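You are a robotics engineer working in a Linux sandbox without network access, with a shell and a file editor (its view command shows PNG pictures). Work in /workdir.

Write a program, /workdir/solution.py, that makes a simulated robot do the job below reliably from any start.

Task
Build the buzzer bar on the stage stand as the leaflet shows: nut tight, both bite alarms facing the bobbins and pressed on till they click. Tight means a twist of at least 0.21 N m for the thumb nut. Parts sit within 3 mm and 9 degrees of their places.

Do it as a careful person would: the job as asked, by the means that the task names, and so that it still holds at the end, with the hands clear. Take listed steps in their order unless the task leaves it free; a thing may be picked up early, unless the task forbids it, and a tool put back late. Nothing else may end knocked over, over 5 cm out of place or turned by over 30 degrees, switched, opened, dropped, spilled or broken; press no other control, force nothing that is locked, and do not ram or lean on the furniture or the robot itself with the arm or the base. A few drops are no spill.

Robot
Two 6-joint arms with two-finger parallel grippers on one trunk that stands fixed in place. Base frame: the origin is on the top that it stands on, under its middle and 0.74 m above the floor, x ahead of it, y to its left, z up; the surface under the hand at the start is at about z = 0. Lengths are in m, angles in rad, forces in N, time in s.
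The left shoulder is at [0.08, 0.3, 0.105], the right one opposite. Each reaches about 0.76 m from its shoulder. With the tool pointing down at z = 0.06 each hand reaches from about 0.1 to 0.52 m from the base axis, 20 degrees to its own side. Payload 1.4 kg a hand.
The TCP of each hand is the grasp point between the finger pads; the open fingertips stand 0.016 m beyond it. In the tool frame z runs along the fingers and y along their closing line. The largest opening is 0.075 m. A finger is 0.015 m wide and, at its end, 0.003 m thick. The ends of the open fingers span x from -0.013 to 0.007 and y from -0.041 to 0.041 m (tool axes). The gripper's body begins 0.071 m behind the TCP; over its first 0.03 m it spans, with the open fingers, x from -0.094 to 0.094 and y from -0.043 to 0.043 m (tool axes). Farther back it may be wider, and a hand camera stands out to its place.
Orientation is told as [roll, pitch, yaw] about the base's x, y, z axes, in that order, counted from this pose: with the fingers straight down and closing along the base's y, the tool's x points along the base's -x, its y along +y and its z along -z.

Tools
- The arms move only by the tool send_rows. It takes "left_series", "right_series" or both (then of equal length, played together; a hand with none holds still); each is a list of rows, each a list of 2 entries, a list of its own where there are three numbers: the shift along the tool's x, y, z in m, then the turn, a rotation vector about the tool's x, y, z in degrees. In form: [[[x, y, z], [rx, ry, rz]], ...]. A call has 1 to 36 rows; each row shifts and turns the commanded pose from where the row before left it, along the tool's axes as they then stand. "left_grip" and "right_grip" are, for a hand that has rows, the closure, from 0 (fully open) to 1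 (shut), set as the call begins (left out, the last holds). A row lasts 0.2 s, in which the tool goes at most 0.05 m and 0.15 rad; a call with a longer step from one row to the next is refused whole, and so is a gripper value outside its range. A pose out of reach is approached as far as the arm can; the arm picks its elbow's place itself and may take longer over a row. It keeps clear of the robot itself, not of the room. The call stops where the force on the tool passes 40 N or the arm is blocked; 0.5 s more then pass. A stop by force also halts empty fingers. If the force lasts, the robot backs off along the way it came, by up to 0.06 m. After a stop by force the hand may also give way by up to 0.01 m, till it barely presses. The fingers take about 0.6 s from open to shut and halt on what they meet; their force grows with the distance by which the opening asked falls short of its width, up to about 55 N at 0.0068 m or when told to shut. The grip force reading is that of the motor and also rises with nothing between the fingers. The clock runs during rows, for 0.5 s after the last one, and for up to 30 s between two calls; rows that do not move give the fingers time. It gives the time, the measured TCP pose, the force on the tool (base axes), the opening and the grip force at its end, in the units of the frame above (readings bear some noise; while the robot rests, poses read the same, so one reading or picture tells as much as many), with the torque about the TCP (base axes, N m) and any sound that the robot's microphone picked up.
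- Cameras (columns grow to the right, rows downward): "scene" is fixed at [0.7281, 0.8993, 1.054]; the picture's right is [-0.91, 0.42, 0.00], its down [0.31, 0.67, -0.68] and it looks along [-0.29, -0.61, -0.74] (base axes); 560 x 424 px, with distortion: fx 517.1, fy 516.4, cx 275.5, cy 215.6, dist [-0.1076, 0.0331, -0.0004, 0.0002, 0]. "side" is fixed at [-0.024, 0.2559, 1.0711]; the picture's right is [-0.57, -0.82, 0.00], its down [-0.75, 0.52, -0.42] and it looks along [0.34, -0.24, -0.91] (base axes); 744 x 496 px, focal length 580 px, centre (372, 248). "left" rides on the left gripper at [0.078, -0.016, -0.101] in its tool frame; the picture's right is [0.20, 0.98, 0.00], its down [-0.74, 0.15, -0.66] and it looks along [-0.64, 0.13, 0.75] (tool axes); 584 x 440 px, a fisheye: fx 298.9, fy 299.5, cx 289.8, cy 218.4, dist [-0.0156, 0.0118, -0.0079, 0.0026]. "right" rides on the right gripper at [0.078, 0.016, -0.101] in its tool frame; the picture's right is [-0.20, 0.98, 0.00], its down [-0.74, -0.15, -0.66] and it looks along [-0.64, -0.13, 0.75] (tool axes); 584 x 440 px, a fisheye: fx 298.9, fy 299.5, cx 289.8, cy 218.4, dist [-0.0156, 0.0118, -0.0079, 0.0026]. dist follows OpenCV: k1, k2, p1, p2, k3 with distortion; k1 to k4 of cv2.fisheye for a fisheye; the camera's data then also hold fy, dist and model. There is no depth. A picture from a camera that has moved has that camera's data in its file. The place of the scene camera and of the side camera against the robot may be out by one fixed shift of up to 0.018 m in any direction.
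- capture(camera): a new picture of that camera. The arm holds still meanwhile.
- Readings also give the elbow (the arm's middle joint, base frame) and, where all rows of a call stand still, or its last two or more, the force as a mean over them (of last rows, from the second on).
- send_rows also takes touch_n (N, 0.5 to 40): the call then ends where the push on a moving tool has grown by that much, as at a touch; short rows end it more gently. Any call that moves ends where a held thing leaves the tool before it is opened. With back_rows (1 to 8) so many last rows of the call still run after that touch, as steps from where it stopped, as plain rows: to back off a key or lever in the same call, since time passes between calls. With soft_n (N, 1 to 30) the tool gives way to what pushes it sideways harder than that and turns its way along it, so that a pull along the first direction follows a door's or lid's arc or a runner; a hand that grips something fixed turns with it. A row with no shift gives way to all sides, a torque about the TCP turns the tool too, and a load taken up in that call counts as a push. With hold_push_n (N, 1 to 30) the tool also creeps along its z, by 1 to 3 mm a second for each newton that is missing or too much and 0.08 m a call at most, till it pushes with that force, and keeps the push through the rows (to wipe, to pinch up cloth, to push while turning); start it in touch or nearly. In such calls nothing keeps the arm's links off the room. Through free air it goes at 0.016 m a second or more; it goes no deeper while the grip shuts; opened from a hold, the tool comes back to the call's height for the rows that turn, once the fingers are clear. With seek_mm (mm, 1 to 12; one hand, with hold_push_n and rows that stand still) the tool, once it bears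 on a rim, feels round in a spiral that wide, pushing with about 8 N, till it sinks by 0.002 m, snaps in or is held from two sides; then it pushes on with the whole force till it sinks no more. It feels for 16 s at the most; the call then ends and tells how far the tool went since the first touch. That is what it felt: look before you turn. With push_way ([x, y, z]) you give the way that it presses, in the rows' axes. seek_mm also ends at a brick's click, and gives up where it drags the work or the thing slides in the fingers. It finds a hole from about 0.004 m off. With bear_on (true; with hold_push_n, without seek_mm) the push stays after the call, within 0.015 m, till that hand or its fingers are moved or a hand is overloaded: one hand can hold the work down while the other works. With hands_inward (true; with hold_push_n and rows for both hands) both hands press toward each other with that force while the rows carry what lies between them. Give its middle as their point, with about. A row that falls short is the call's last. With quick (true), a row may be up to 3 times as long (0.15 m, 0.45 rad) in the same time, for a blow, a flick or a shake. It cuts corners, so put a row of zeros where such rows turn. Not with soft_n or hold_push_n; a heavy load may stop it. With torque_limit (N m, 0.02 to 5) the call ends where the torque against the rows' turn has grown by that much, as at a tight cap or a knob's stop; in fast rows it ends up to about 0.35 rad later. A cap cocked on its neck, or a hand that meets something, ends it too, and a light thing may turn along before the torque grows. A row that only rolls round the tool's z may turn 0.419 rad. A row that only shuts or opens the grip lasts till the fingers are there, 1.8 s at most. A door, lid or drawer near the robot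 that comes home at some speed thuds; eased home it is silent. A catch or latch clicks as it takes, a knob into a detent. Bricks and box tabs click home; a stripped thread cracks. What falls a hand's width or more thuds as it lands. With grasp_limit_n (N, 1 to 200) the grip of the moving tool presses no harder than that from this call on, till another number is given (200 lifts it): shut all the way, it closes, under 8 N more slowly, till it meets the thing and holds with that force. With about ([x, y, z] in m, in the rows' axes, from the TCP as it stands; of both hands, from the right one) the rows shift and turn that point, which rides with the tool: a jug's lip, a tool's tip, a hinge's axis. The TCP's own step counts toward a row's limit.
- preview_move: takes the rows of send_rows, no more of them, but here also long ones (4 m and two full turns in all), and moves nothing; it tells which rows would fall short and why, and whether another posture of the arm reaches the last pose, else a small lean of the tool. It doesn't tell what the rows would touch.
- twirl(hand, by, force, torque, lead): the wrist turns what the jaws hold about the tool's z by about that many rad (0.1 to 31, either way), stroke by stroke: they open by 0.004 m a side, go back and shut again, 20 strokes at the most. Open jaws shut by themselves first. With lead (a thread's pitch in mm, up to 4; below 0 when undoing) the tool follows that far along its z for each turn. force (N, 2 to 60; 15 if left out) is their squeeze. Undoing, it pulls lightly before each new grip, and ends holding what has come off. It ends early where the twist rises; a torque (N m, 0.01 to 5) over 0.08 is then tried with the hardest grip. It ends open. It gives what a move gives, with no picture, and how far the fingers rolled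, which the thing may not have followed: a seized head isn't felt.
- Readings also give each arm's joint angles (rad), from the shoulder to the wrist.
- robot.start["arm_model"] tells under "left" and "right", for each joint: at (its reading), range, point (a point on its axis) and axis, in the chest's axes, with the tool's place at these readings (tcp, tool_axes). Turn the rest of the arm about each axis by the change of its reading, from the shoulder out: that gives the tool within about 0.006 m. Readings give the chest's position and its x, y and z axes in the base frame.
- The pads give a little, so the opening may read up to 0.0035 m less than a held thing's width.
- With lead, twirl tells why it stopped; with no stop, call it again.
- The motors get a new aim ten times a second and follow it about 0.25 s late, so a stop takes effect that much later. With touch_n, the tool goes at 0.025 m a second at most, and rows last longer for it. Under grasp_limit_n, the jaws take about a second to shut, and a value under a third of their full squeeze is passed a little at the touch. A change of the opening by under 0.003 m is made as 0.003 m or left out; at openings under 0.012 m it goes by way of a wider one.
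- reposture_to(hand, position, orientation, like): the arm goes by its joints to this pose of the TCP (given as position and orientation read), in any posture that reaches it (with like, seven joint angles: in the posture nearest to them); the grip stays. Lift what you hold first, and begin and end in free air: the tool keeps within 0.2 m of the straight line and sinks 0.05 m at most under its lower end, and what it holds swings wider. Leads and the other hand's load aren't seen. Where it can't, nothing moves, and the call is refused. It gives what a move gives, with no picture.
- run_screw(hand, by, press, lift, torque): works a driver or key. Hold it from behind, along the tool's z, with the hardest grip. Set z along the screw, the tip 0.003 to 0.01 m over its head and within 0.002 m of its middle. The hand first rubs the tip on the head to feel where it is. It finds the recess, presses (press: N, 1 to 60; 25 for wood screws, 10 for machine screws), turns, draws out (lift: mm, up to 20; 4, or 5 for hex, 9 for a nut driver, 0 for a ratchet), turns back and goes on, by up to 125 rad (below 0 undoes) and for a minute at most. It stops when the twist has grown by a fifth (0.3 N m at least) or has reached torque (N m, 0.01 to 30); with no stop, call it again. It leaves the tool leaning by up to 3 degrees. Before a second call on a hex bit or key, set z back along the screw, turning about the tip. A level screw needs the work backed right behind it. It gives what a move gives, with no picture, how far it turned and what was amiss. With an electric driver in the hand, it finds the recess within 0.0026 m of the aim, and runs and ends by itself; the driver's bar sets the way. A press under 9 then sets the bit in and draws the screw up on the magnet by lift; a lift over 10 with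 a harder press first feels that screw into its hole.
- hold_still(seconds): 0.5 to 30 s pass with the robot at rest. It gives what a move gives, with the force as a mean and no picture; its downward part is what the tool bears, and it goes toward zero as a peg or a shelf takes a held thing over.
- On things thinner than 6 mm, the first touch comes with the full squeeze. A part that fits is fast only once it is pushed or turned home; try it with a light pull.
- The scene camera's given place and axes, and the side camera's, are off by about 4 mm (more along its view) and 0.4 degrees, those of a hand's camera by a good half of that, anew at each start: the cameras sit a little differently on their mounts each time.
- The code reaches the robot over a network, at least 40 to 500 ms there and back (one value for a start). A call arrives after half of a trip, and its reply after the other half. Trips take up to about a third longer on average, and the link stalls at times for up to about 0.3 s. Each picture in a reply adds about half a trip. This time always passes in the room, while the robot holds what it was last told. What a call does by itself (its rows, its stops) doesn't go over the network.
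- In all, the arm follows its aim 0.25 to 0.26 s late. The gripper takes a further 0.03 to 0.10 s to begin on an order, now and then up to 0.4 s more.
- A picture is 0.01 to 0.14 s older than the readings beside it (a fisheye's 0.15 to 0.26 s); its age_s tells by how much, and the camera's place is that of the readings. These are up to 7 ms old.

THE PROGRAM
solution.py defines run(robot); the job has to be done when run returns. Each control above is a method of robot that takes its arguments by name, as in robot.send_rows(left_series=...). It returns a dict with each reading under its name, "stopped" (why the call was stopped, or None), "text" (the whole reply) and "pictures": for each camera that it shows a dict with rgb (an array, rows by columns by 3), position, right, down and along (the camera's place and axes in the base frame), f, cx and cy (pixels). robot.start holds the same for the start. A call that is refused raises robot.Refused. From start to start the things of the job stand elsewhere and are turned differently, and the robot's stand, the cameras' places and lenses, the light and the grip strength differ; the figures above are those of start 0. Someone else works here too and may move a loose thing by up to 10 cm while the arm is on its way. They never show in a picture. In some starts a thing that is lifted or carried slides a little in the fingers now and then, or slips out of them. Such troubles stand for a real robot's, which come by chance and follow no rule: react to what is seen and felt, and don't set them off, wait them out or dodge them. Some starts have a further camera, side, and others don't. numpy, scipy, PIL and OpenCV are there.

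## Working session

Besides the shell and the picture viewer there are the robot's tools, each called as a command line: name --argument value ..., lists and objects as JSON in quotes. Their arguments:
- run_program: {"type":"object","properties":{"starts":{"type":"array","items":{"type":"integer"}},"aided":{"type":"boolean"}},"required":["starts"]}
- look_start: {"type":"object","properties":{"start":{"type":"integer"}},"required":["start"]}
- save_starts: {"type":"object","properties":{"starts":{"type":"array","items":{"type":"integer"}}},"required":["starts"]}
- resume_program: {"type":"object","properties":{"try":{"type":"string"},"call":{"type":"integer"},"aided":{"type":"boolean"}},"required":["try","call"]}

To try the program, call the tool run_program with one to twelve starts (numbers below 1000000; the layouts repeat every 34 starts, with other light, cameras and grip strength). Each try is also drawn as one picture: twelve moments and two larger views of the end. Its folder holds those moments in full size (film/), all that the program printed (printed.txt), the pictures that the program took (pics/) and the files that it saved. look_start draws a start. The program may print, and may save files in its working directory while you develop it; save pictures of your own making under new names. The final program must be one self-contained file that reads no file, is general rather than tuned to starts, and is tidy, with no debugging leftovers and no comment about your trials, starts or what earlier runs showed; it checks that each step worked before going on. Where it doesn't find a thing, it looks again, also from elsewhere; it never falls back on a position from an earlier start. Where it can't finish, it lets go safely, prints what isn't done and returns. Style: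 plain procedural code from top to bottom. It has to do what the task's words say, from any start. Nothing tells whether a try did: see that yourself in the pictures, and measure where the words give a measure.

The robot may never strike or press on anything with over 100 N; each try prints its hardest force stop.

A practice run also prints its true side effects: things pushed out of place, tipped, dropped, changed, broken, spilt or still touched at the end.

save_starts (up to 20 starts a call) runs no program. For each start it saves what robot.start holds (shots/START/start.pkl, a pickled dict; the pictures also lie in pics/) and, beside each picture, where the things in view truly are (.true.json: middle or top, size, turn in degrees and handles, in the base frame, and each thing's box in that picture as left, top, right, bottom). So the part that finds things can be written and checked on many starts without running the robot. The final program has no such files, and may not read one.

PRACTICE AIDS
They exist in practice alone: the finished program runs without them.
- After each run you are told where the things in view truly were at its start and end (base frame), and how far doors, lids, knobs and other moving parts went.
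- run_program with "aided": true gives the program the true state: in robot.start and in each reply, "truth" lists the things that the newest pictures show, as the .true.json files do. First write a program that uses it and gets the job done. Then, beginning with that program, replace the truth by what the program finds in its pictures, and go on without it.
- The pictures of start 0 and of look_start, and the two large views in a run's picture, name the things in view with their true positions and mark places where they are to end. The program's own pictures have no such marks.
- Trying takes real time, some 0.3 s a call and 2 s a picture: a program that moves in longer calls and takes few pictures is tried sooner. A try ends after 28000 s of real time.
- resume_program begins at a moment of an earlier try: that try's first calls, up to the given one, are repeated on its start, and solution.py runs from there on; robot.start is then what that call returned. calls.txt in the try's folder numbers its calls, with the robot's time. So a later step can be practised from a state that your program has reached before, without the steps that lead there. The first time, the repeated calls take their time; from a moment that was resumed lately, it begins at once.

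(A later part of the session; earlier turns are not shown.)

```bash
cd /workdir; cat src/f_motion.py src/g_look.py src/h_track.py
```

```text
# ---------------------------------------------------------------- keeping clear

FAR = 0.05
WIDE = 0.02
PARKED = np.array([0.25, -0.5, 1.65, 1.4, 0.0, 0.0])


def hulls(bodies):
    """The hulls of (shape, pose, padding) triples, gathered in one frame."""
    corners, walls, pads = [], [], []
    for shape, pose, pad in bodies:
        corners.append(carry(pose, shape["corners"]))
        walls.append((shape["walls"] * [1, 1, 1, -1]) @ inv(pose))
        pads.append(np.full(len(shape["radius"]), pad))
    return dict(corners=np.vstack(corners), walls=np.vstack(walls), pads=np.concatenate(pads))


def joined(*scenes):
    return {key: np.concatenate([scene[key] for scene in scenes]) for key in scenes[0]}


def gaps(shape, poses, scene):
    """For each pose of a shape, a lower bound on its distance from the hulls of a scene, up to FAR."""
    walls, least = scene["walls"], np.full(len(poses), FAR)
    middles = carry(poses, shape["middle"]).astype(np.float32)
    heights = (middles.reshape(-1, 3) @ walls[:, k, :3].T.astype(np.float32) + walls[:, k, 3].astype(np.float32)
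               for k in range(6))
    apart = functools.reduce(np.maximum, heights).reshape(len(poses), -1, len(walls))
    which, own, other = np.nonzero(apart < shape["radius"][:, None] + scene["pads"] + FAR)
    planes = walls[other] @ poses[which]
    first = (planes[..., :3] @ shape["corners"][own].transpose(0, 2, 1)).min(2) + planes[..., 3]
    planes = (shape["walls"][own] * [1, 1, 1, -1]) @ inv(poses)[which]
    second = (planes[..., :3] @ scene["corners"][other].transpose(0, 2, 1)).min(2) + planes[..., 3]
    np.minimum.at(least, which, np.maximum(first.max(1), second.max(1)) - scene["pads"][other])
    return least


def heights(shape, poses):
    return (poses[:, 2, :3] @ shape["points"].T).min(1) + poses[:, 2, 3]


OWN_ARM = hulls([(LINKS[1], np.eye(4), 0.01), (LINKS[0], np.eye(4), 0.01)])
UNSEEN = {"leaflet": model([block("table", 330, 900, -700, 600, 0, 270, edges=False)]),
          "ears": model([block("table", 0, 900, -700, 700, 0, 120, edges=False)])}


def scene_for(world, arm, without=(), other_arm=True, more=()):
    """All that an arm has to keep clear of, with room left for the tall things that are not found yet.
    The other arm counts as it stands, or else only with what it cannot move out of the way."""
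    bodies = [(shape, pose, 0.0) for shape, pose in fixtures(world)] + list(more)
    for thing in world["things"]:
        if thing["pose"] is None:
            bodies += [(UNSEEN[thing["name"]], np.eye(4), 0.0)] if thing["name"] in UNSEEN else []
        elif thing["name"] == "leaflet":
            bodies += [(shape, thing["pose"], 0.008) for shape in (thing["shape"], WALL)]
        elif thing["holder"] != arm["hand"] and not any(thing is other for other in without):
            bodies.append((thing["shape"], pose_of(world, thing), 0.0))
    if other_arm:
        return hulls(bodies + [(shape, pose, 0.025) for shape, pose in arm_bodies(partner(world, arm))])
    return hulls(bodies + [(SHOULDER, mount_of(partner(world, arm)), 0.0)])


def room(arm, q, scene, opening=None, load=None, floor=0.002):
    """How much room is left round the arm, and round a (shape, pose) that it carries, at joint readings (n, 6).
    For the fingers and the load, the table counts as lying lower by the floor."""
    bodies = arm_bodies(arm, q, opening)
    upper_arm, tool = inv(bodies[1][1]), bodies[-1][1]
    least = [gaps(shape, poses, scene) - 0.008 for shape, poses in bodies[2:5]]
    for shape, poses in bodies[5:] + ([(load[0], tool @ load[1])] if load else []):
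        least += [gaps(shape, poses, scene), heights(shape, poses) + floor, gaps(shape, upper_arm @ poses, OWN_ARM)]
    outward = (inv(bodies[0][1]) @ bodies[4][1])[:, 0, 3]
    return np.min(least + [heights(*bodies[3]), heights(*bodies[7]), outward - 0.05], axis=0)


def load_of(arm):
    return (arm["load"]["shape"], arm["load"]["pose"]) if arm["load"] else None


def hand_points(arm, q):
    return carry(tool_at(arm["hand"], q), [[0, 0, 0.02], [0.09, 0, -0.1], [-0.1, 0, -0.07]])


def travel(arm, q):
    """How far the hand has swept at each of a row of joint readings."""
    return np.r_[0, np.cumsum(np.linalg.norm(np.diff(hand_points(arm, q), axis=0), axis=2).max(1))]


def through(arm, corners):
    """Joint readings at small steps along straight lines through the corners."""
    legs = [np.linspace(a, b, 2 + int(travel(arm, np.linspace(a, b, 6))[-1] / 0.012))[1:] for a, b in zip(corners, corners[1:])]
    return np.vstack([corners[0]] + legs)


def waypoints(world, arm, starts, wild):
    """For each of some joint readings, others with the hand raised, drawn back or tucked in, the more at random the wilder."""
    rng, count, tools = world["rng"], len(starts), tool_at(arm["hand"], starts)
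    ways = unit(UP - rng.uniform(0, 1.5, (count, 1)) * tools[:, :3, 2]) + rng.normal(size=(count, 3)) * 0.5 * wild
    tools[:, :3, 3] += ways * rng.uniform(0.02, 0.12 + 0.2 * wild, (count, 1))
    q = joints_for(arm["hand"], tools)[0]
    q[::2, 1:] += (PARKED + [0, -0.1, -0.2, 0, 0, 0] - q[::2])[:, 1:] * rng.uniform(0.3, 1, (count // 2, 1)) * (wild > 0)
    q += rng.normal(size=(count, 6)) * [0.5, 0.2, 0.2, 0.2, 0.3, 0.5] * wild * rng.uniform(size=(count, 1))
    return np.clip(q, JOINT_LOW + 0.05, JOINT_HIGH - 0.05)


def route(world, arm, goal, scene, opening):
    """A free way through the joints' space, grown from both ends; None if none is found.
    Away from its ends it keeps a wide berth, and a narrower one only where nothing else is found."""
    rng, ends = world["rng"], np.array([arm["q"], goal])
    spare = room(arm, ends, scene, opening, load_of(arm))

    def passable(legs, care):
        ways = [through(arm, leg) for leg in legs]
        q = np.vstack(ways)
        away = np.linalg.norm(hand_points(arm, q)[:, None] - hand_points(arm, ends), axis=-1).max(-1)
        needed = np.minimum((spare + 0.2 * np.maximum(away - 0.02, 0)).min(1) - 0.002, WIDE)
        free = room(arm, q, scene, opening, load_of(arm)) >= np.minimum(needed, care * needed)
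        return np.minimum.reduceat(free, np.cumsum([0] + [len(way) for way in ways[:-1]]))

    trees, tried = ([[ends[0]]], [[ends[1]]]), set()
    for stage in range(14):
        care = min(1.0, 1.3 - stage / 14)
        pairs = [pair for pair in itertools.product(*(range(len(tree)) for tree in trees)) if pair not in tried]
        paths = {(a, b): np.array(trees[0][a] + trees[1][b][::-1]) for a, b in pairs}
        pairs.sort(key=lambda pair: np.abs(np.diff(paths[pair], axis=0)).max(1).sum() * rng.uniform(1, 1 + stage / 4))
        tried.update(pairs[:40])
        free = passable([np.array([trees[0][a][-1], trees[1][b][-1]]) for a, b in pairs[:40]], care) if pairs else []
        if any(free):
            return through(arm, paths[pairs[np.argmax(free)]])
        for tree in trees:
            stems = [tree[k] for k in rng.integers(len(tree), size=12)]
            tips = waypoints(world, arm, np.array([stem[-1] for stem in stems]), min(stage / 4, 1))
            free = passable([np.array([stem[-1], tip]) for stem, tip in zip(stems, tips)], care)
            tree += [stem + [tip] for stem, tip, good in zip(stems, tips, free) if good]
    return None


# ---------------------------------------------------------------- moving

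STILL = [[0, 0, 0], [0, 0, 0]]


def take_reply(world, reply):
    world["reply"] = reply
    world["clicked"] |= any(word in str(reply.get("heard")) for word in ("snap", "click"))
    for hand, arm in world["arms"].items():
        note_pose(world, arm, read_pose(reply, hand))
        arm["opening"] = reply[hand + "_grip_width"]
    return reply


def halted(reply):
    return bool(reply["stopped"]) or any("out of reach" in key for key in reply)


def send(world, arm, aims, opening=None, rest=1, **more):
    """Commands the tool through these poses, as they are read. Tells whether it went all the way."""
    rows = []
    for aim in aims:
        step = to_step(inv(arm["aim"]) @ aim)
        for left in range(1 + int(max(np.linalg.norm(step[:3]) / 0.049, np.linalg.norm(step[3:]) / 0.147)), 0, -1):
            step = to_step(inv(arm["aim"]) @ aim) / left
            rows.append([np.round(step[:3], 4).tolist(), np.round(step[3:] / DEG, 1).tolist()])
            arm["aim"] = arm["aim"] @ from_step(np.r_[rows[-1][0], np.radians(rows[-1][1])])
    rows += [STILL] * rest
    if opening is not None:
        more[arm["hand"] + "_grip"] = float(np.clip(1 - opening / OPEN, 0, 1))
    for first in range(0, len(rows), 36):
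        reply = take_reply(world, world["robot"].send_rows(**{arm["hand"] + "_series": rows[first:first + 36]}, **more))
        if halted(reply):
            arm.update(aim=arm["read"], offset=np.zeros(6))
            LOG("HALT", reply["stopped"], [reply[key] for key in reply if "out of reach" in key], reply[arm["hand"] + "_ft_force"])
            return False
    return True


def follow(world, arm, way, left, opening=None):
    """Sends a way in rows that are the shorter, the less room there is."""
    tools = tool_at(arm["hand"], way)
    turns = Rotation.from_matrix((inv(tools[:-1]) @ tools[1:])[:, :3, :3]).magnitude()
    shares = np.max([np.linalg.norm(np.diff(tools[:, :3, 3], axis=0), axis=1) / 0.047, turns / 0.14,
                     np.diff(travel(arm, way)) / (0.014 + np.maximum(left[1:], 0))], axis=0)
    time = np.r_[0, np.cumsum(shares)]
    ticks = np.linspace(0, time[-1], 2 + int(time[-1]))[1:]
    q = np.stack([np.interp(ticks, time, column) for column in way.T], -1)
    arm["offset"] = np.zeros(6)
    return send(world, arm, tool_at(arm["hand"], q), opening, rest=2)


def go(world, arm, goal, opening=None):
    """Moves an arm to joint readings through free air. It sets its opening at the start or, if that is cramped, at the end."""
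    scene = scene_for(world, arm)
    if opening is not None and room(arm, arm["q"][None], scene, opening)[0] < 0.004:
        return go(world, arm, goal) and send(world, arm, [], opening)
    way = route(world, arm, goal, scene, opening)
    LOG("go", arm["hand"], None if way is None else travel(arm, way)[-1])
    return way is not None and follow(world, arm, way, room(arm, way, scene, opening, load_of(arm)), opening)


def glide(world, arm, tool, trim=0.0, pace=0.005, rest=1, **more):
    """Moves the tool straight to a true pose. The trim is the share of the present gap between command and reading
    that the command makes up for from now on."""
    arm["offset"] = arm["offset"] + trim * (to_step(inv(arm["read"]) @ arm["aim"]) - arm["offset"])
    q = np.clip(joints_to(arm, tool)[0], JOINT_LOW + 0.005, JOINT_HIGH - 0.005)
    step = to_step(inv(arm["aim"]) @ tool_at(arm["hand"], q) @ from_step(arm["offset"]))
    count = 1 + int(max(np.linalg.norm(step[:3]), 0.06 * np.linalg.norm(step[3:])) / pace)
    return send(world, arm, [arm["aim"] @ from_step(step * (k + 1) / count) for k in range(count)], rest=rest, **more)


# ---------------------------------------------------------------- choosing where to look from

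CELLS = np.array([(x, y, 0.01) for x in np.arange(0, 0.75, 0.035) for y in np.arange(-0.56, 0.65, 0.035)])


def robot_bodies(world):
    return fixtures(world) + [body for arm in world["arms"].values() for body in arm_bodies(arm)]


def view_from(world, arm, picture):
    """Prepares a hand camera's picture that was taken where the arm now stands."""
    note_pose(world, arm, camera_pose(picture) @ inv(arm["mount"]))
    camera = camera_of(arm)
    view = make_view(picture, camera, robot_bodies(world))
    view.update(arm=arm, twist=arm_twist(world, arm, camera_of))
    return view


def snap(world, arm):
    return view_from(world, arm, world["robot"].capture(camera=arm["hand"])["pictures"][arm["hand"]])


def sight_mask(world, arm):
    """Where in its pictures a hand camera sees past its own open fingers."""
    if "mask" not in arm:
        picture = world["robot"].start["pictures"][arm["hand"]]
        free = make_view(picture, arm["mount"], hand_bodies(arm["hand"], np.eye(4), OPEN))["free"]
        arm.update(picture=picture, mask=cv2.erode(np.float32(free > 1), np.ones((25, 25))))
    return arm["picture"], arm["mask"]


def sharpness(world, arm, cameras, points, enough, slope=0.65):
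    """How well each camera pose shows each point, from 0 to 1; nearer than a distance or steeper than a slope adds nothing."""
    picture, mask = sight_mask(world, arm)
    at = carry(inv(cameras), points).astype(np.float32)
    distance = np.linalg.norm(at, axis=-1)
    steep = np.clip((cameras[:, None, 2, 3] - points[:, 2]) / distance / slope, 0, 1)
    return sample(mask, project(picture, at)) * np.minimum(enough / distance, 1) ** 2 * steep


def blockers_for(world, arm):
    """The bodies that can stand in the way of an arm's camera, besides its own."""
    bodies = [(t["shape"], pose_of(world, t)) for t in world["things"] if t["pose"] is not None and not t["holder"]]
    return bodies + arm_bodies(partner(world, arm)) + fixtures(world)


def unhidden(world, arm, camera, points):
    """Which of the points no other thing hides from a camera."""
    toward = points - camera[:3, 3]
    return cast(blockers_for(world, arm), camera[:3, 3], unit(toward))[0] > np.linalg.norm(toward, axis=1) - 0.05


def spread_over(thing, count):
    """So many points, spread over a thing's edges."""
    edges = thing["shape"]["at"]
    return edges[np.linspace(0, len(edges) - 1, count).astype(int)]


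def viewpoints(world, arm, points, worth, distances, count=1500):
    """Random joint readings from which a hand camera sees some of the points."""
    rng = world["rng"]
    picture, mask = sight_mask(world, arm)
    targets = points[rng.choice(len(points), count, p=worth / worth.sum())]
    toward = targets - arm_base(arm["hand"])
    tools = (rot_z(np.arctan2(toward[:, 1], toward[:, 0])) @ rot_y(math.pi - rng.uniform(-0.2, 1.0, count))
             @ rot_x(rng.normal(0, 0.35, count)) @ rot_z(rng.uniform(-2, 2, count)))
    cameras = tools @ lens_of(arm)
    pixels = np.argwhere(mask[:, 120:-120] > 0)[:, ::-1] + [120.0, 0]
    rays = rays_of(picture, pixels[rng.integers(len(pixels), size=count)]) * rng.uniform(*distances, (count, 1))
    tools[:, :3, 3] = targets - np.einsum("nij,nj->ni", cameras[:, :3, :3], rays) - cameras[:, :3, 3]
    q, margin = joints_to(arm, tools)
    return q[margin > 0.08]


def go_look(world, arms, points, gain, distances):
    """Takes one of the arms to where it sees best. The gain tells what a view of the points, as sharp as given, is worth."""
    offers = []
    for arm in arms:
        q = viewpoints(world, arm, points, gain(np.ones(len(points))) + 1e-9, distances)
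        if len(q):
            cameras = frames_of(arm, q)[6] @ lens_of(arm)
            sharp = sharpness(world, arm, cameras, points, distances[0])
            effort = 1 + 0.1 * np.abs(q - arm["q"]).max(1)
            best = np.argsort(-gain(sharp).sum(1) / effort)[:200]
            best = best[room(arm, q[best], scene_for(world, arm), OPEN) > WIDE][:8]
            offers += [(gain(sharp[k] * unhidden(world, arm, cameras[k], points)).sum() / effort[k], arm, q[k]) for k in best]
    for worth, arm, q in sorted(offers, key=lambda offer: -offer[0])[:4]:
        if worth > 0 and go(world, arm, q, OPEN):
            return arm
    return None


def rise(world, arm):
    """Lifts a hand straight up from where it stands at the start, and draws it in high above the things."""
    tool = tool_at(arm["hand"], arm["q"])
    swing = rot_z(arm["q"][0])
    lean = [shift(*tool[:3, 3] + UP * up) @ swing @ rot_y(-pitch) @ inv(swing) @ shift(*-tool[:3, 3]) @ tool
            for up, pitch in ((0.03, 0.08), (0.07, 0.25), (0.13, 0.45))]
    corners = [arm["q"], *joints_for(arm["hand"], np.array(lean))[0]]
    corners += [np.r_[arm["q"][0], PARKED[1:]], parked(arm)]
    way = through(arm, corners)
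    return follow(world, arm, way, np.full(len(way), 0.03), OPEN)


def parked(arm):
    return PARKED * [-SIDE[arm["hand"]], 1, 1, 1, 1, 1]


def scene_beside(world, arm, tools):
    """All that the other arm has to keep clear of while this one goes to some tool poses."""
    bodies = [(shape, pose, 0.01) for q in joints_to(arm, np.array(tools))[0] for shape, pose in arm_bodies(arm, q)]
    return joined(scene_for(world, partner(world, arm), other_arm=False), hulls(bodies))


def make_way(world, arm, tools):
    """Parks the other arm where it leaves room for this one at some tool poses."""
    other = partner(world, arm)
    spots = np.array([np.r_[swing * SIDE[other["hand"]], PARKED[1:]] for swing in (0.7, 1.1, 0.3, 1.5, -0.1, -0.5)])
    spare = room(other, spots, scene_beside(world, arm, tools))
    for k in np.argsort(0.002 * np.abs(spots[:, 0] - other["q"][0]) - np.minimum(spare, 0.04))[:4]:
        if np.abs(spots[k] - other["q"]).max() < 0.06 or go(world, other, spots[k]):
            return True
    return False


def watch(world, arm, tools):
    """Takes the other arm to where it sees this one's load from the side, and leaves room for it at some tool poses."""
    other, thing, rng = partner(world, arm), arm["load"], world["rng"]
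    pose, scene = pose_of(world, thing), scene_beside(world, arm, tools)
    points = carry(pose, spread_over(thing, 24))
    bodies = blockers_for(world, other)
    q = np.vstack([other["q"], viewpoints(world, other, points, np.ones(len(points)), (0.17, 0.45), 4000)])
    for scale in (0.0, 0.3, 0.2, 0.1):
        q = np.vstack([q] + [q + rng.normal(size=q.shape) * scale for _ in range(30 if scale else 0)])
        q = q[np.minimum(q - JOINT_LOW, JOINT_HIGH - q).min(1) > 0.08]
        q = q[room(other, q, scene, OPEN) > 0.025]
        if not len(q):
            return False
        cameras = frames_of(other, q)[6] @ lens_of(other)
        eyes = cameras[:, :3, 3]
        free = np.array([cast(bodies, point, unit(eyes - point))[0] > np.linalg.norm(eyes - point, axis=1) for point in points]).T
        across = np.cross(unit(pose[:3, 3] - eyes), unit(pose[:3, 3] - camera_of(arm)[:3, 3]))
        worth = (sharpness(world, other, cameras, points, 0.18, 0.3) * free).mean(1) * free.mean(1) * (across ** 2).sum(1)
        best = np.argsort(-worth / (1 + 0.2 * np.abs(q - other["q"]).max(1)))[:30]
        q, worth = q[best], worth[best]
    LOG("watch", worth[0], free[best[0]].mean(), np.linalg.norm(across[best[0]]), np.linalg.norm(eyes[best[0]] - pose[:3, 3]))
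    return any(worth[k] > 0.04 and go(world, other, q[k], OPEN) for k in range(0, len(q), 14))


# ---------------------------------------------------------------- keeping track of things that are known

def others_before(world, camera, thing):
    return [(other["shape"], inv(camera) @ pose_of(world, other)) for other in world["things"]
            if other["sure"] and other is not thing]


def showing(world, view, thing):
    """Which share of a thing lies in the free part of a picture, and how large it looks (pixels)."""
    at = carry(inv(camera_of(view["arm"])) @ pose_of(world, thing), thing["shape"]["at"][::7])
    pixels = project(view["picture"], at)
    free = sample(view["free"], pixels) > np.linalg.norm(at, axis=1)
    return free.mean(), np.ptp(pixels[free], axis=0).max() if free.any() else 0.0


def measure(world, view, shape, pose, twist, others, slack):
    """Fits a model to a picture, as far from its pose as the filter allows, and prepares the filter's lesson."""
    camera = camera_of(view["arm"])
    local = inv(camera) @ pose
    rows = adjoint(inv(camera @ shift(*local[:3, 3]))) @ (twist - view["twist"])
    middle = carry(local, [shape["centre"]])[0]
    pixel = np.linalg.norm(middle) / view["picture"]["f"]
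    blur = 0.35 * pixel / shape["size"]
    noise = np.diag([0.3 * pixel + slack[0]] * 3 + [blur + slack[1]] * 3) ** 2
    noise[:3, :3] += (blur ** 2 + slack[2] ** 2) * np.outer(middle, middle)
    lever = adjoint(shift(*middle - local[:3, 3]))
    noise = lever @ noise @ lever.T
    root = root_of(rows @ world["cov"] @ rows.T + noise)
    fit = fit_model(view, shape, local, others, root, world["rng"])
    if fit:
        whiten = np.linalg.inv(root)
        soften = np.linalg.inv(3 * np.eye(6) + fit["facts"] @ whiten @ noise @ whiten.T)
        fit.update(lesson=(whiten @ rows, soften @ fit["facts"], soften @ fit["pull"]),
                   scatter=np.linalg.norm(pixel_slopes(view["picture"], local, [shape["centre"]])[1][0] @ root, 2))
    return fit


def sight(world, view, thing):
    others = others_before(world, camera_of(view["arm"]), thing)
    fit = measure(world, view, thing["shape"], pose_of(world, thing), twist_of(world, thing), others, thing["slack"])
    if fit:
        up = camera_of(view["arm"])[2, :3] if thing["fallen"] else None
        fit["agreement"], fit["colour"] = agreement(view, thing["shape"], fit["pose"], others, up)
        fit["facing"] = facing(view, fit["pose"], others) if "alarm" in thing["name"] else 0.0
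    return fit


def check_fingers(world, view):
    """Learns how the camera sits on the hand, from where it sees the open fingers."""
    arm = view["arm"]
    whole = dict(view, free=np.full_like(view["free"], 9))
    fit = measure(world, whole, OPEN_TIPS, tool_of(arm), arm_twist(world, arm, tool_of), [], (0.0, DEG, 0.0))
    if fit and fit["share"] > 0.4:
        learn(world, *fit["lesson"])
    return fit
```

```bash
cd /workdir; cat src/i_find.py
```

```text
# ---------------------------------------------------------------- finding things whose place is not known

BEARINGS = 16
ELEVATIONS = np.array([25, 42, 60, 80]) * DEG
INSIDE, AROUND = 44, 28


def likenesses(name, rest):
    """From each of many directions: points that show on a thing lying this way, points just round it, and their paints."""
    sort = KINDS[name]
    if ("likeness", rest) not in sort:
        shape, pose, rng, sets = sort["shape"], sort["rests"][rest], np.random.default_rng(0), []
        middle = carry(pose, [shape["centre"]])[0]
        grid = np.linspace(-1, 1, 64) * (1.1 * shape["size"] + 0.008)
        flat = np.stack(np.meshgrid(grid, grid), -1).reshape(-1, 2)
        for elevation, bearing in itertools.product(ELEVATIONS, np.arange(BEARINGS) * 2 * math.pi / BEARINGS):
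            axes = (rot_z(bearing) @ rot_y(-elevation))[:3, :3]
            eye = middle + axes[:, 0] * (0.3 + shape["size"])
            rays = unit(middle + flat @ axes[:, 1:].T - eye)
            depth, paint, _ = cast([(shape, pose)], eye, rays)
            away, (rows, columns) = distance_transform_edt(paint.reshape(64, 64) == 0, grid[1] - grid[0], return_indices=True)
            depth = depth.reshape(64, 64)[rows, columns].ravel()
            chance = (paint > 0) * np.bincount(paint)[paint] ** -0.5
            if rest >= sort["usual"]:
                chance[(paint == STEEL) & (mirrored((shape, pose), eye, rays)[:, 2] < 0)] *= 0.05
            ring = np.flatnonzero(np.abs(away.ravel() - 0.003 - 0.06 * shape["size"]) < 0.035 * shape["size"] + 0.001)
            order = np.argsort(paint, kind="stable")
            chosen = order[np.searchsorted(np.cumsum(chance[order]) / chance.sum(), (np.arange(INSIDE) + 0.5) / INSIDE)]
            chosen = np.r_[chosen, rng.choice(ring, AROUND, replace=False)]
            sets.append(np.c_[eye + rays[chosen] * depth[chosen, None], paint[chosen]])
        sort["likeness", rest] = np.array(sets, np.float32)
    return sort["likeness", rest]


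def likeness_for(sets, eye, places):
    """For a thing at each of some places (x, y, yaw), the set of points for the direction that it is seen from."""
    toward = eye[:2] - places[:, :2]
    bearing = np.round((np.arctan2(toward[:, 1], toward[:, 0]) - places[:, 2]) * BEARINGS / (2 * math.pi)).astype(int)
    elevation = np.abs(np.arctan2(eye[2] - sets[..., 2].mean(), np.hypot(*toward.T))[:, None] - ELEVATIONS).argmin(1)
    return sets[elevation * BEARINGS + bearing % BEARINGS]


def rate_places(view, camera, sets, clues, places):
    points = likeness_for(sets, camera[:3, 3], places)
    poses = rot_z(places[:, 2])
    poses[:, :2, 3] = places[:, :2]
    pixels = project(view["picture"], carry((inv(camera) @ poses).astype(np.float32), points[..., :3]))
    columns, rows = np.moveaxis(np.clip(pixels + 0.5, 0, np.array(clues.shape[:0:-1]) - 1).astype(int), -1, 0)
    marks = clues[points[..., 3].astype(int), rows, columns]
    return 0.62 * marks[:, :INSIDE].mean(1) + 0.38 * marks[:, INSIDE:].mean(1)


def on_bench(places, name):
    reach = np.min([np.linalg.norm(places[:, :2] - arm_base(hand)[:2], axis=1) for hand in HANDS], axis=0)
    if name == "leaflet":
        facing = (unit([0.15, 0.1] - places[:, :2]) * np.c_[np.sin(places[:, 2]), -np.cos(places[:, 2])]).sum(1)
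        return (reach < 0.8) & (places[:, 0] > 0.3) & (facing > 0.6)
    return (reach < 0.72) & (places[:, 0] > -0.04) & (np.abs(places[:, 1]) < 0.72)


def candidates(world, view, clues, name, rest):
    """The most likely places (x, y, yaw) of a sort of thing in a picture, from random tries that are then refined."""
    rng, camera, sets, size = world["rng"], camera_of(view["arm"]), likenesses(name, rest), KINDS[name]["shape"]["size"]
    tries = []
    for paint in np.unique(sets[..., :INSIDE, 3]).astype(int):
        marked = cv2.blur(np.float32(clues[paint] > 0.5), (31, 31))
        rows, columns = np.nonzero((clues[paint] > 0.5) & view["bench"])
        if len(rows):
            chance = 1 / (marked[rows, columns] + 0.05) ** 1.5
            some = rng.choice(len(rows), min(6000 if name == "arm" else 1500, 40 * len(rows)), p=chance / chance.sum())
            ways = rays_of(view["picture"], np.c_[columns[some], rows[some]].astype(float)) @ camera[:3, :3].T
            points = sets[:, :INSIDE][sets[:, :INSIDE, 3] == paint]
            points, yaws = points[rng.integers(len(points), size=len(some))], rng.uniform(-math.pi, math.pi, len(some))
            hits = camera[:3, 3] + ways * ((points[:, 2] - camera[2, 3]) / np.minimum(ways[:, 2], -1e-3))[:, None]
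            tries.append(np.c_[hits[:, :2] - np.einsum("nij,nj->ni", rot_z(yaws)[:, :2, :2], points[:, :2]), yaws])
    places = np.vstack(tries + [np.zeros((0, 3))])
    for scale, keep in ((0.16, 24), (0.09, 12), (0.05, 6), (0.03, 4), (0, 4)):
        places = places[on_bench(places, name)]
        if not len(places):
            return []
        marks, best = rate_places(view, camera, sets, clues, places), []
        for k in np.argsort(-marks)[:300]:
            apart = np.linalg.norm(places[best, :2] - places[k, :2], axis=1) / size
            apart += np.abs(wrap(places[best, 2] - places[k, 2], 2 * math.pi / (1 if rest else KINDS[name]["turns"])))
            if len(best) < keep and (apart > 0.7).all():
                best.append(k)
        found = [(marks[k], places[k]) for k in best]
        jitter = rng.normal(size=(len(best), 50, 3)) * [scale * size, scale * size, 2 * scale]
        places = (places[best, None] + jitter * (np.arange(50) > 0)[:, None]).reshape(-1, 3)
    return found


def lay(world, thing, rest, place, twist, eye, spread, propped=False):
    """Sets a thing on the table at a place (x, y, yaw). It shares the doubt of a frame, as seen from an eye."""
    pose = level(*place[:2], 0, place[2]) @ thing["rests"][rest]
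    foot = shift(*carry(pose, [thing["shape"]["centre"]])[0])
    slide = adjoint(inv(foot)) @ twist
    ray = foot[:3, 3] - eye
    slide[:3] -= np.outer(ray / ray[2], slide[2])
    slide[3:5] = 0
    toppled = rest >= thing["usual"]
    play = (3.5, 7, 6) if propped else (1.0, 2.5, 2.5) if toppled else (2.5, 6, 3) if rest else (0.2, 0.3, 0.15)
    spread = np.r_[spread, spread, np.array(play) * [MM, DEG, DEG], 7 * DEG]
    thing["fallen"] = propped or toppled
    put(world, thing, pose, spread, foot @ rot_z(place[2]), adjoint(foot) @ slide)


def twins(thing, poses):
    return poses[..., None, :, :] @ rot_z(np.arange(thing["turns"]) * 2 * math.pi / thing["turns"])


def rest_of(thing, pose):
    """The way of lying that a pose is nearest to, and the twin of the pose that lies so."""
    poses = twins(thing, pose)
    alike = poses[:, 2, :3] @ np.array([rest[2, :3] for rest in thing["rests"]]).T
    twin, rest = np.unravel_index(np.argmax(alike), alike.shape)
    return rest, poses[twin]


def ground(world, thing):
    """Tells the filter that a fallen thing lies flat on the table or, if it seems to be propped, only touches it."""
    (rest, pose), points = rest_of(thing, thing["pose"]), thing["shape"]["points"]
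    feet = carry(pose, points[carry(thing["rests"][rest], points)[:, 2] < 0.001])
    if np.abs(feet[:, 2]).max() > 0.0045:
        feet = carry(pose, points[[carry(pose, points)[:, 2].argmin()]])
    if feet[:, 2].min() < 0.0045:
        rows = np.array([[0, 0, 1, y, -x, 0] for x, y, _ in feet]) @ twist_of(world, thing)
        weight = 12 / MM ** 2 / len(feet)
        learn(world, rows, weight * np.eye(len(feet)), -weight * feet[:, 2])


def try_place(world, view, name, rest, place, propped):
    """Fits the model at a likely place, with the spare thing of the filter standing in for it."""
    probe = world["probe"]
    probe.update(KINDS[name], name=name)
    lay(world, probe, rest, place, view["twist"], camera_of(view["arm"])[:3, 3], 0.002 + 0.06 * probe["shape"]["size"], propped)
    return sight(world, view, probe)


def clues_left(world, view):
    """The evidence for each paint in the pixels that neither the robot nor a known thing accounts for."""
    camera = camera_of(view["arm"])
    taken = np.uint8(view["free"] < 1)
    for shape, pose in others_before(world, camera, None):
        for corners in carry(pose, shape["corners"]):
            if corners[:, 2].min() > 0:
                edges = (corners[:, None] + np.linspace(0, 1, 5)[:, None, None, None] * (corners - corners[:, None])).reshape(-1, 3)
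                cv2.fillConvexPoly(taken, cv2.convexHull(np.int32(project(view["picture"], edges))), 1)
    ways = pixel_rays(view["picture"], 4) @ camera[:3, :3].T
    sheet = [(leaflet["shape"], leaflet["pose"]) for leaflet in named(world, "leaflet") if leaflet["sure"]]
    paper = np.uint8(cast(sheet, camera[:3, 3], ways.reshape(-1, 3))[1] > 0).reshape(ways.shape[:2])
    taken |= cv2.resize(cv2.dilate(paper, np.ones((3, 3))), taken.shape[::-1], interpolation=cv2.INTER_NEAREST)
    ground = camera[:2, 3] + ways[..., :2] * (camera[2, 3] / np.maximum(-ways[..., 2:], 1e-3))
    near = np.uint8(np.linalg.norm(ground - [0.36, 0.05], axis=-1) < 0.7)
    view["bench"] = cv2.resize(near, taken.shape[::-1], interpolation=cv2.INTER_NEAREST) > 0
    return evidence(view) * (cv2.dilate(taken, np.ones((3, 3))) == 0)


def clarity(name, mark, fit, leniency):
    """Above zero for a fit that is good enough to tell a thing from scratch, a little below for one worth another look."""
    sort = KINDS[name]
    if fit is None or fit["seen"] < 0.45 or fit["length"] < 30:
        return -1.0
    if fit["colour"] < 0.2 and np.isin(sort["shape"]["paint"], (RED, BLUE)).any():
        return -1.0
    margin = fit["share"] - sort["clear"] + 0.3 * min(mark - 0.55, 0.2) + 0.3 * min(fit["agreement"] - 0.5, 0)
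    whole = fit["seen"] > 0.65 - 2 * leniency and fit["bare"] > 0.55 - 2 * leniency and fit["length"] > sort["least"]
    return margin if whole else min(margin, -0.1)


def stands_free(world, view, clues, shape, pose):
    """Whether a shape at a pose in the camera's frame is neither inside a known thing nor just a part of its picture."""
    bodies = [(thing["shape"], pose_of(world, thing)) for thing in world["things"] if thing["sure"]] + fixtures(world)
    gap = gaps(shape, camera_of(view["arm"]) @ pose[None], hulls([(*body, 0.0) for body in bodies]))[0]
    return gap > -0.008 and (sample(clues[0], project(view["picture"], carry(pose, shape["at"]))) != 0).mean() > 0.35


def best_offer(world, view, clues, lost):
    """The way of lying and the place that show one of some lost things of a sort best in a picture, if any does.
    A thing that was known before, or is long in the finding, may have fallen over or be propped on another."""
    offers, name, sort = [], lost[0]["name"], lost[0]
    upset = world["leniency"] > 0 or any(thing["pose"] is not None for thing in lost)
    for rest in range(len(sort["rests"]) if upset else sort["usual"]):
        for (mark, place), propped in itertools.product(candidates(world, view, clues, name, rest), {False, upset}):
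            fit = try_place(world, view, name, rest, place, propped) if mark > 0.33 else None
            margin = clarity(name, mark, fit, world["leniency"]) - 0.06 * propped
            if margin > -0.14 and stands_free(world, view, clues, sort["shape"], fit["pose"]):
                clear = margin > -world["leniency"]
                rank = clear + mark + fit["share"] + 0.2 * fit["facing"] - 0.06 * (rest >= sort["steady"]) - 0.1 * propped
                offers.append(dict(rank=rank, clear=clear, place=place, fit=fit, probe=dict(world["probe"]), cov=world["cov"].copy()))
    return max(offers, key=lambda offer: offer["rank"], default=None)


def discover(world, view):
    """Looks in a picture for the things whose place is unknown or in doubt, the large ones first."""
    probe, clues = world["probe"], None
    for name in KINDS:
        lost = [thing for thing in named(world, name) if not thing["sure"] and not thing["holder"]]
        while lost:
            clues = clues_left(world, view) if clues is None else clues
            offer = best_offer(world, view, clues, lost)
            if offer is None:
                break
            lost.sort(key=lambda thing: 0.15 if thing["pose"] is None else np.linalg.norm(thing["pose"][:2, 3] - offer["place"][:2]))
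            LOG("found" if offer["clear"] else "hint", name, offer["place"], offer["probe"]["pose"][2, :3], offer["rank"], offer["fit"])
            if not offer["clear"]:
                lost[0]["hint"] = carry(camera_of(view["arm"]) @ offer["fit"]["pose"], spread_over(lost[0], 16))
                break
            probe.update(offer["probe"])
            world["cov"] = offer["cov"]
            learn(world, *offer["fit"]["lesson"])
            thing, clues = lost.pop(0), None
            put(world, thing, probe["pose"], np.zeros(6), np.eye(4), twist_of(world, probe))
            thing.update(sights=worth_of(thing, offer["fit"]) - 0.7 * probe["fallen"], last=world["looks"],
                         fallen=probe["fallen"], hint=None, facing=offer["fit"]["facing"])


def worth_of(thing, fit):
    """How much a sight counts toward being certain of a thing."""
    return fit["seen"] * min(1.0, 1.5 * fit["bare"]) * min(1.0, (max(0.28, 2 * thing["shape"]["size"]) / np.linalg.norm(fit["pose"][:3, 3])) ** 2)


def doubt(thing, amount):
    """Counts a look that failed to show a thing against it. One that was hardly ever seen is then given up."""
    thing["sights"] -= amount
    if thing["sights"] < -1.0:
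        thing.update(sure=False, sights=0, pose=None if thing["name"] == "leaflet" else thing["pose"])


def merit_of(thing, fit):
    """About zero for a clear sight, far below where the thing is not there."""
    return fit["share"] - thing["clear"] + 0.15 * (min(fit["agreement"], 0.7) - 0.5) + min(fit["colour"], 0)


def wider_sight(world, view, thing, fit):
    """A better fit than the given one, if giving the thing more play brings one; the filter then keeps that play."""
    cov, strained = world["cov"].copy(), np.linalg.norm(fit["step"]) > 4.5
    loosen(world, thing, *play_of(thing, 3.5))
    wider = sight(world, view, thing)
    if wider and merit_of(thing, wider) > max(merit_of(thing, fit) + (-0.01 if strained else 0.07), -0.2):
        LOG("   shifted", thing["name"], fit)
        return wider
    world["cov"] = cov
    return None


def follow_thing(world, view, thing, wary):
    """Checks a thing in a picture that should show it. A hand's camera learns nothing new from a load that sits as before.
    If it is wary, a wide search counts only where it ends in a clear sight of long edges; else it tells how wide (pixels)."""
    part, size = showing(world, view, thing)
    fit = sight(world, view, thing) if part > 0.15 and size > 12 else None
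    if fit is None:
        return 0.0
    arm, known, wider, wide = view["arm"], thing["sure"] and thing["sights"] > 2, None, fit["scatter"] > 6
    if wary and wide and (fit["length"] < 12 * min(fit["scatter"], 22) or merit_of(thing, fit) < -0.04):
        LOG("   unclear", thing["name"], thing["sure"], fit["scatter"], merit_of(thing, fit), fit)
        return fit["scatter"]
    fixed = known and thing["name"] in ("leaflet", "stand")
    if thing["sure"] and not fixed and part > 0.35:
        if arm["load"] is thing or merit_of(thing, fit) < -0.1 or np.linalg.norm(fit["step"]) > 4.5:
            wider = wider_sight(world, view, thing, fit)
    fit = wider or fit
    merit, least = merit_of(thing, fit), -0.03 if not thing["sure"] else -0.12 if wide else -0.33 if known else -0.2
    if merit > (least if part > 0.5 else least / 2) and (part > 0.25 or known):
        if wider or arm["load"] is not thing or not arm["studied"]:
            learn(world, *fit["lesson"])
        arm["studied"] = arm["studied"] or arm["load"] is thing
        thing.update(sure=True, sights=thing["sights"] + worth_of(thing, fit), last=world["looks"],
                     facing=min(thing["facing"] + fit["facing"], 2.0))
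    elif part > 0.6 and fit["seen"] > 0.6 and fit["length"] > 40:
        thing["sure"] = bool(fixed or thing["holder"] or thing["seat"])
    elif thing["name"] == "leaflet" and not fixed and part > 0.3 and merit < -0.2:
        doubt(thing, 0.7)
    LOG("   seen" if just_seen(world, thing) else "   vague", thing["name"], thing["sure"], part, size, merit, fit["scatter"], fit)
    return 0.0


def play_of(thing, scale):
    """How far, along and about which axes, a thing can shift where it is: in the fingers, on a post or on the table."""
    if thing["holder"]:
        return scale * np.r_[np.array([1.5, 0.2, 1.5]) * MM, np.array([0.6, 4, 0.6]) * DEG], shift(0, 0, 0.008)
    if thing["seat"]:
        return scale * np.r_[np.array([0.15, 0.15, 0.5]) * MM, np.array([0.7, 0.7, 1]) * DEG], thing["pose"]
    rise, lean = (1.0, 2.0) if thing["fallen"] else (0.05, 0.1)
    return scale * np.r_[np.array([1.5, 1.5, rise]) * MM, np.array([lean, lean, 3]) * DEG], shift(*thing["pose"][:3, 3])


def look(world, arm):
    """Takes a picture, checks all the things that it should show, and looks in it for those that are missing."""
    view = snap(world, arm)
    world["looks"] += 1
    LOG("look", world["looks"], arm["hand"])
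    if arm["opening"] > OPEN - 0.001 and arm["checks"] < 5:
        check_fingers(world, view)
        arm["checks"] += 1
    known = sorted((thing for thing in world["things"] if thing["pose"] is not None), key=lambda thing: -thing["sights"])
    unclear = [(follow_thing(world, view, thing, True), thing) for thing in known]
    if any(just_seen(world, thing) for thing in known) or all(scatter < 15 or not thing["sure"] for scatter, thing in unclear):
        for scatter, thing in unclear:
            if scatter:
                follow_thing(world, view, thing, False)
        discover(world, view)
    LOGVIEW(world, view)


def just_seen(world, thing):
    return thing["last"] == world["looks"]


def chances(world, missing):
    """For each cell of the table, how likely it is that one of the missing things lies there."""
    stand, leaflet = named(world, "stand")[0], named(world, "leaflet")[0]
    odds = 1.0 * (np.linalg.norm(CELLS[:, :2] - (stand["pose"][:2, 3] if stand["sure"] else [0.34, 0.06]), axis=1) < 0.45)
    if leaflet["sure"]:
        x, y, _ = carry(inv(leaflet["pose"]), CELLS).T
        across, depth = (0.48, 0.62) if stand["sure"] else (0.35, 0.5)
        x = x - (inv(leaflet["pose"]) @ stand["pose"])[0, 3] if stand["sure"] else x
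        odds = np.maximum(0.3 * odds, np.exp(-(x / across) ** 4 - (y / depth) ** 8)) * ((y < -0.11) | ((y < 0) & (np.abs(x) > 0.22)))
    odds = odds * on_bench(CELLS, "stand")
    return sum(odds if thing["pose"] is None else
               0.1 * odds + 3 * np.exp(-(np.linalg.norm(CELLS[:, :2] - thing["pose"][:2, 3], axis=1) / 0.12) ** 4) for thing in missing)


def survey(world, wanted, views):
    """Looks from place after place till the wanted things are found and each is seen well. Tells whether they are.
    The longer it takes, the less clear a sight has to be."""
    seen, arms = np.zeros(len(CELLS)), [arm for arm in world["arms"].values() if not arm["load"]]
    for count in range(0 if overdue(world) else views):
        missing = [thing for thing in wanted if not thing["sure"]]
        hinted = [thing for thing in missing if thing["hint"] is not None]
        vague = [thing for thing in wanted if thing["sure"] and thing["sights"] < 1.5 and thing["name"] != "leaflet"]
        unseen = [thing["name"] for thing in missing if thing["pose"] is None]
        distances = (0.27, 0.4) if (unseen and count < 9) or any(name in UNSEEN for name in unseen) else (0.2, 0.3)
        world["leniency"], checked = float(np.clip(0.005 * (count - 7), 0, 0.08)), []
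        if hinted and count % 2 and (count > 4 or not unseen):
            distances = np.maximum(distances, np.array([1.5, 2.2]) * hinted[0]["shape"]["size"])
            arm = go_look(world, arms, np.vstack([thing["hint"] for thing in hinted]), lambda sharp: sharp ** 2, distances)
            for thing in hinted:
                thing["hint"] = None
        elif missing and not (vague and count > 6 and count % 3 == 0):
            odds = chances(world, missing)
            arm = go_look(world, arms, CELLS, lambda sharp: np.maximum(sharp - seen, 0) * odds, distances)
        elif vague:
            middles = np.array([carry(thing["pose"], [thing["shape"]["centre"]])[0] for thing in vague])
            arm, checked = go_look(world, arms, middles, lambda sharp: sharp ** 2, np.maximum(distances, (0.22, 0.3))), vague
        else:
            break
        if arm:
            look(world, arm)
            camera = camera_of(arm)
            sharp = sharpness(world, arm, camera[None], CELLS, distances[0])[0] * unhidden(world, arm, camera, CELLS)
            seen = 0.95 * (seen + (1 - seen) * sharp)
        for thing in () if arm and any(just_seen(world, thing) for thing in checked) else checked:
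            doubt(thing, 0.6)
    world["leniency"] = 0.0
    for thing in wanted:
        if thing["sure"] and thing["fallen"]:
            ground(world, thing)
    return all(thing["sure"] for thing in wanted)
```

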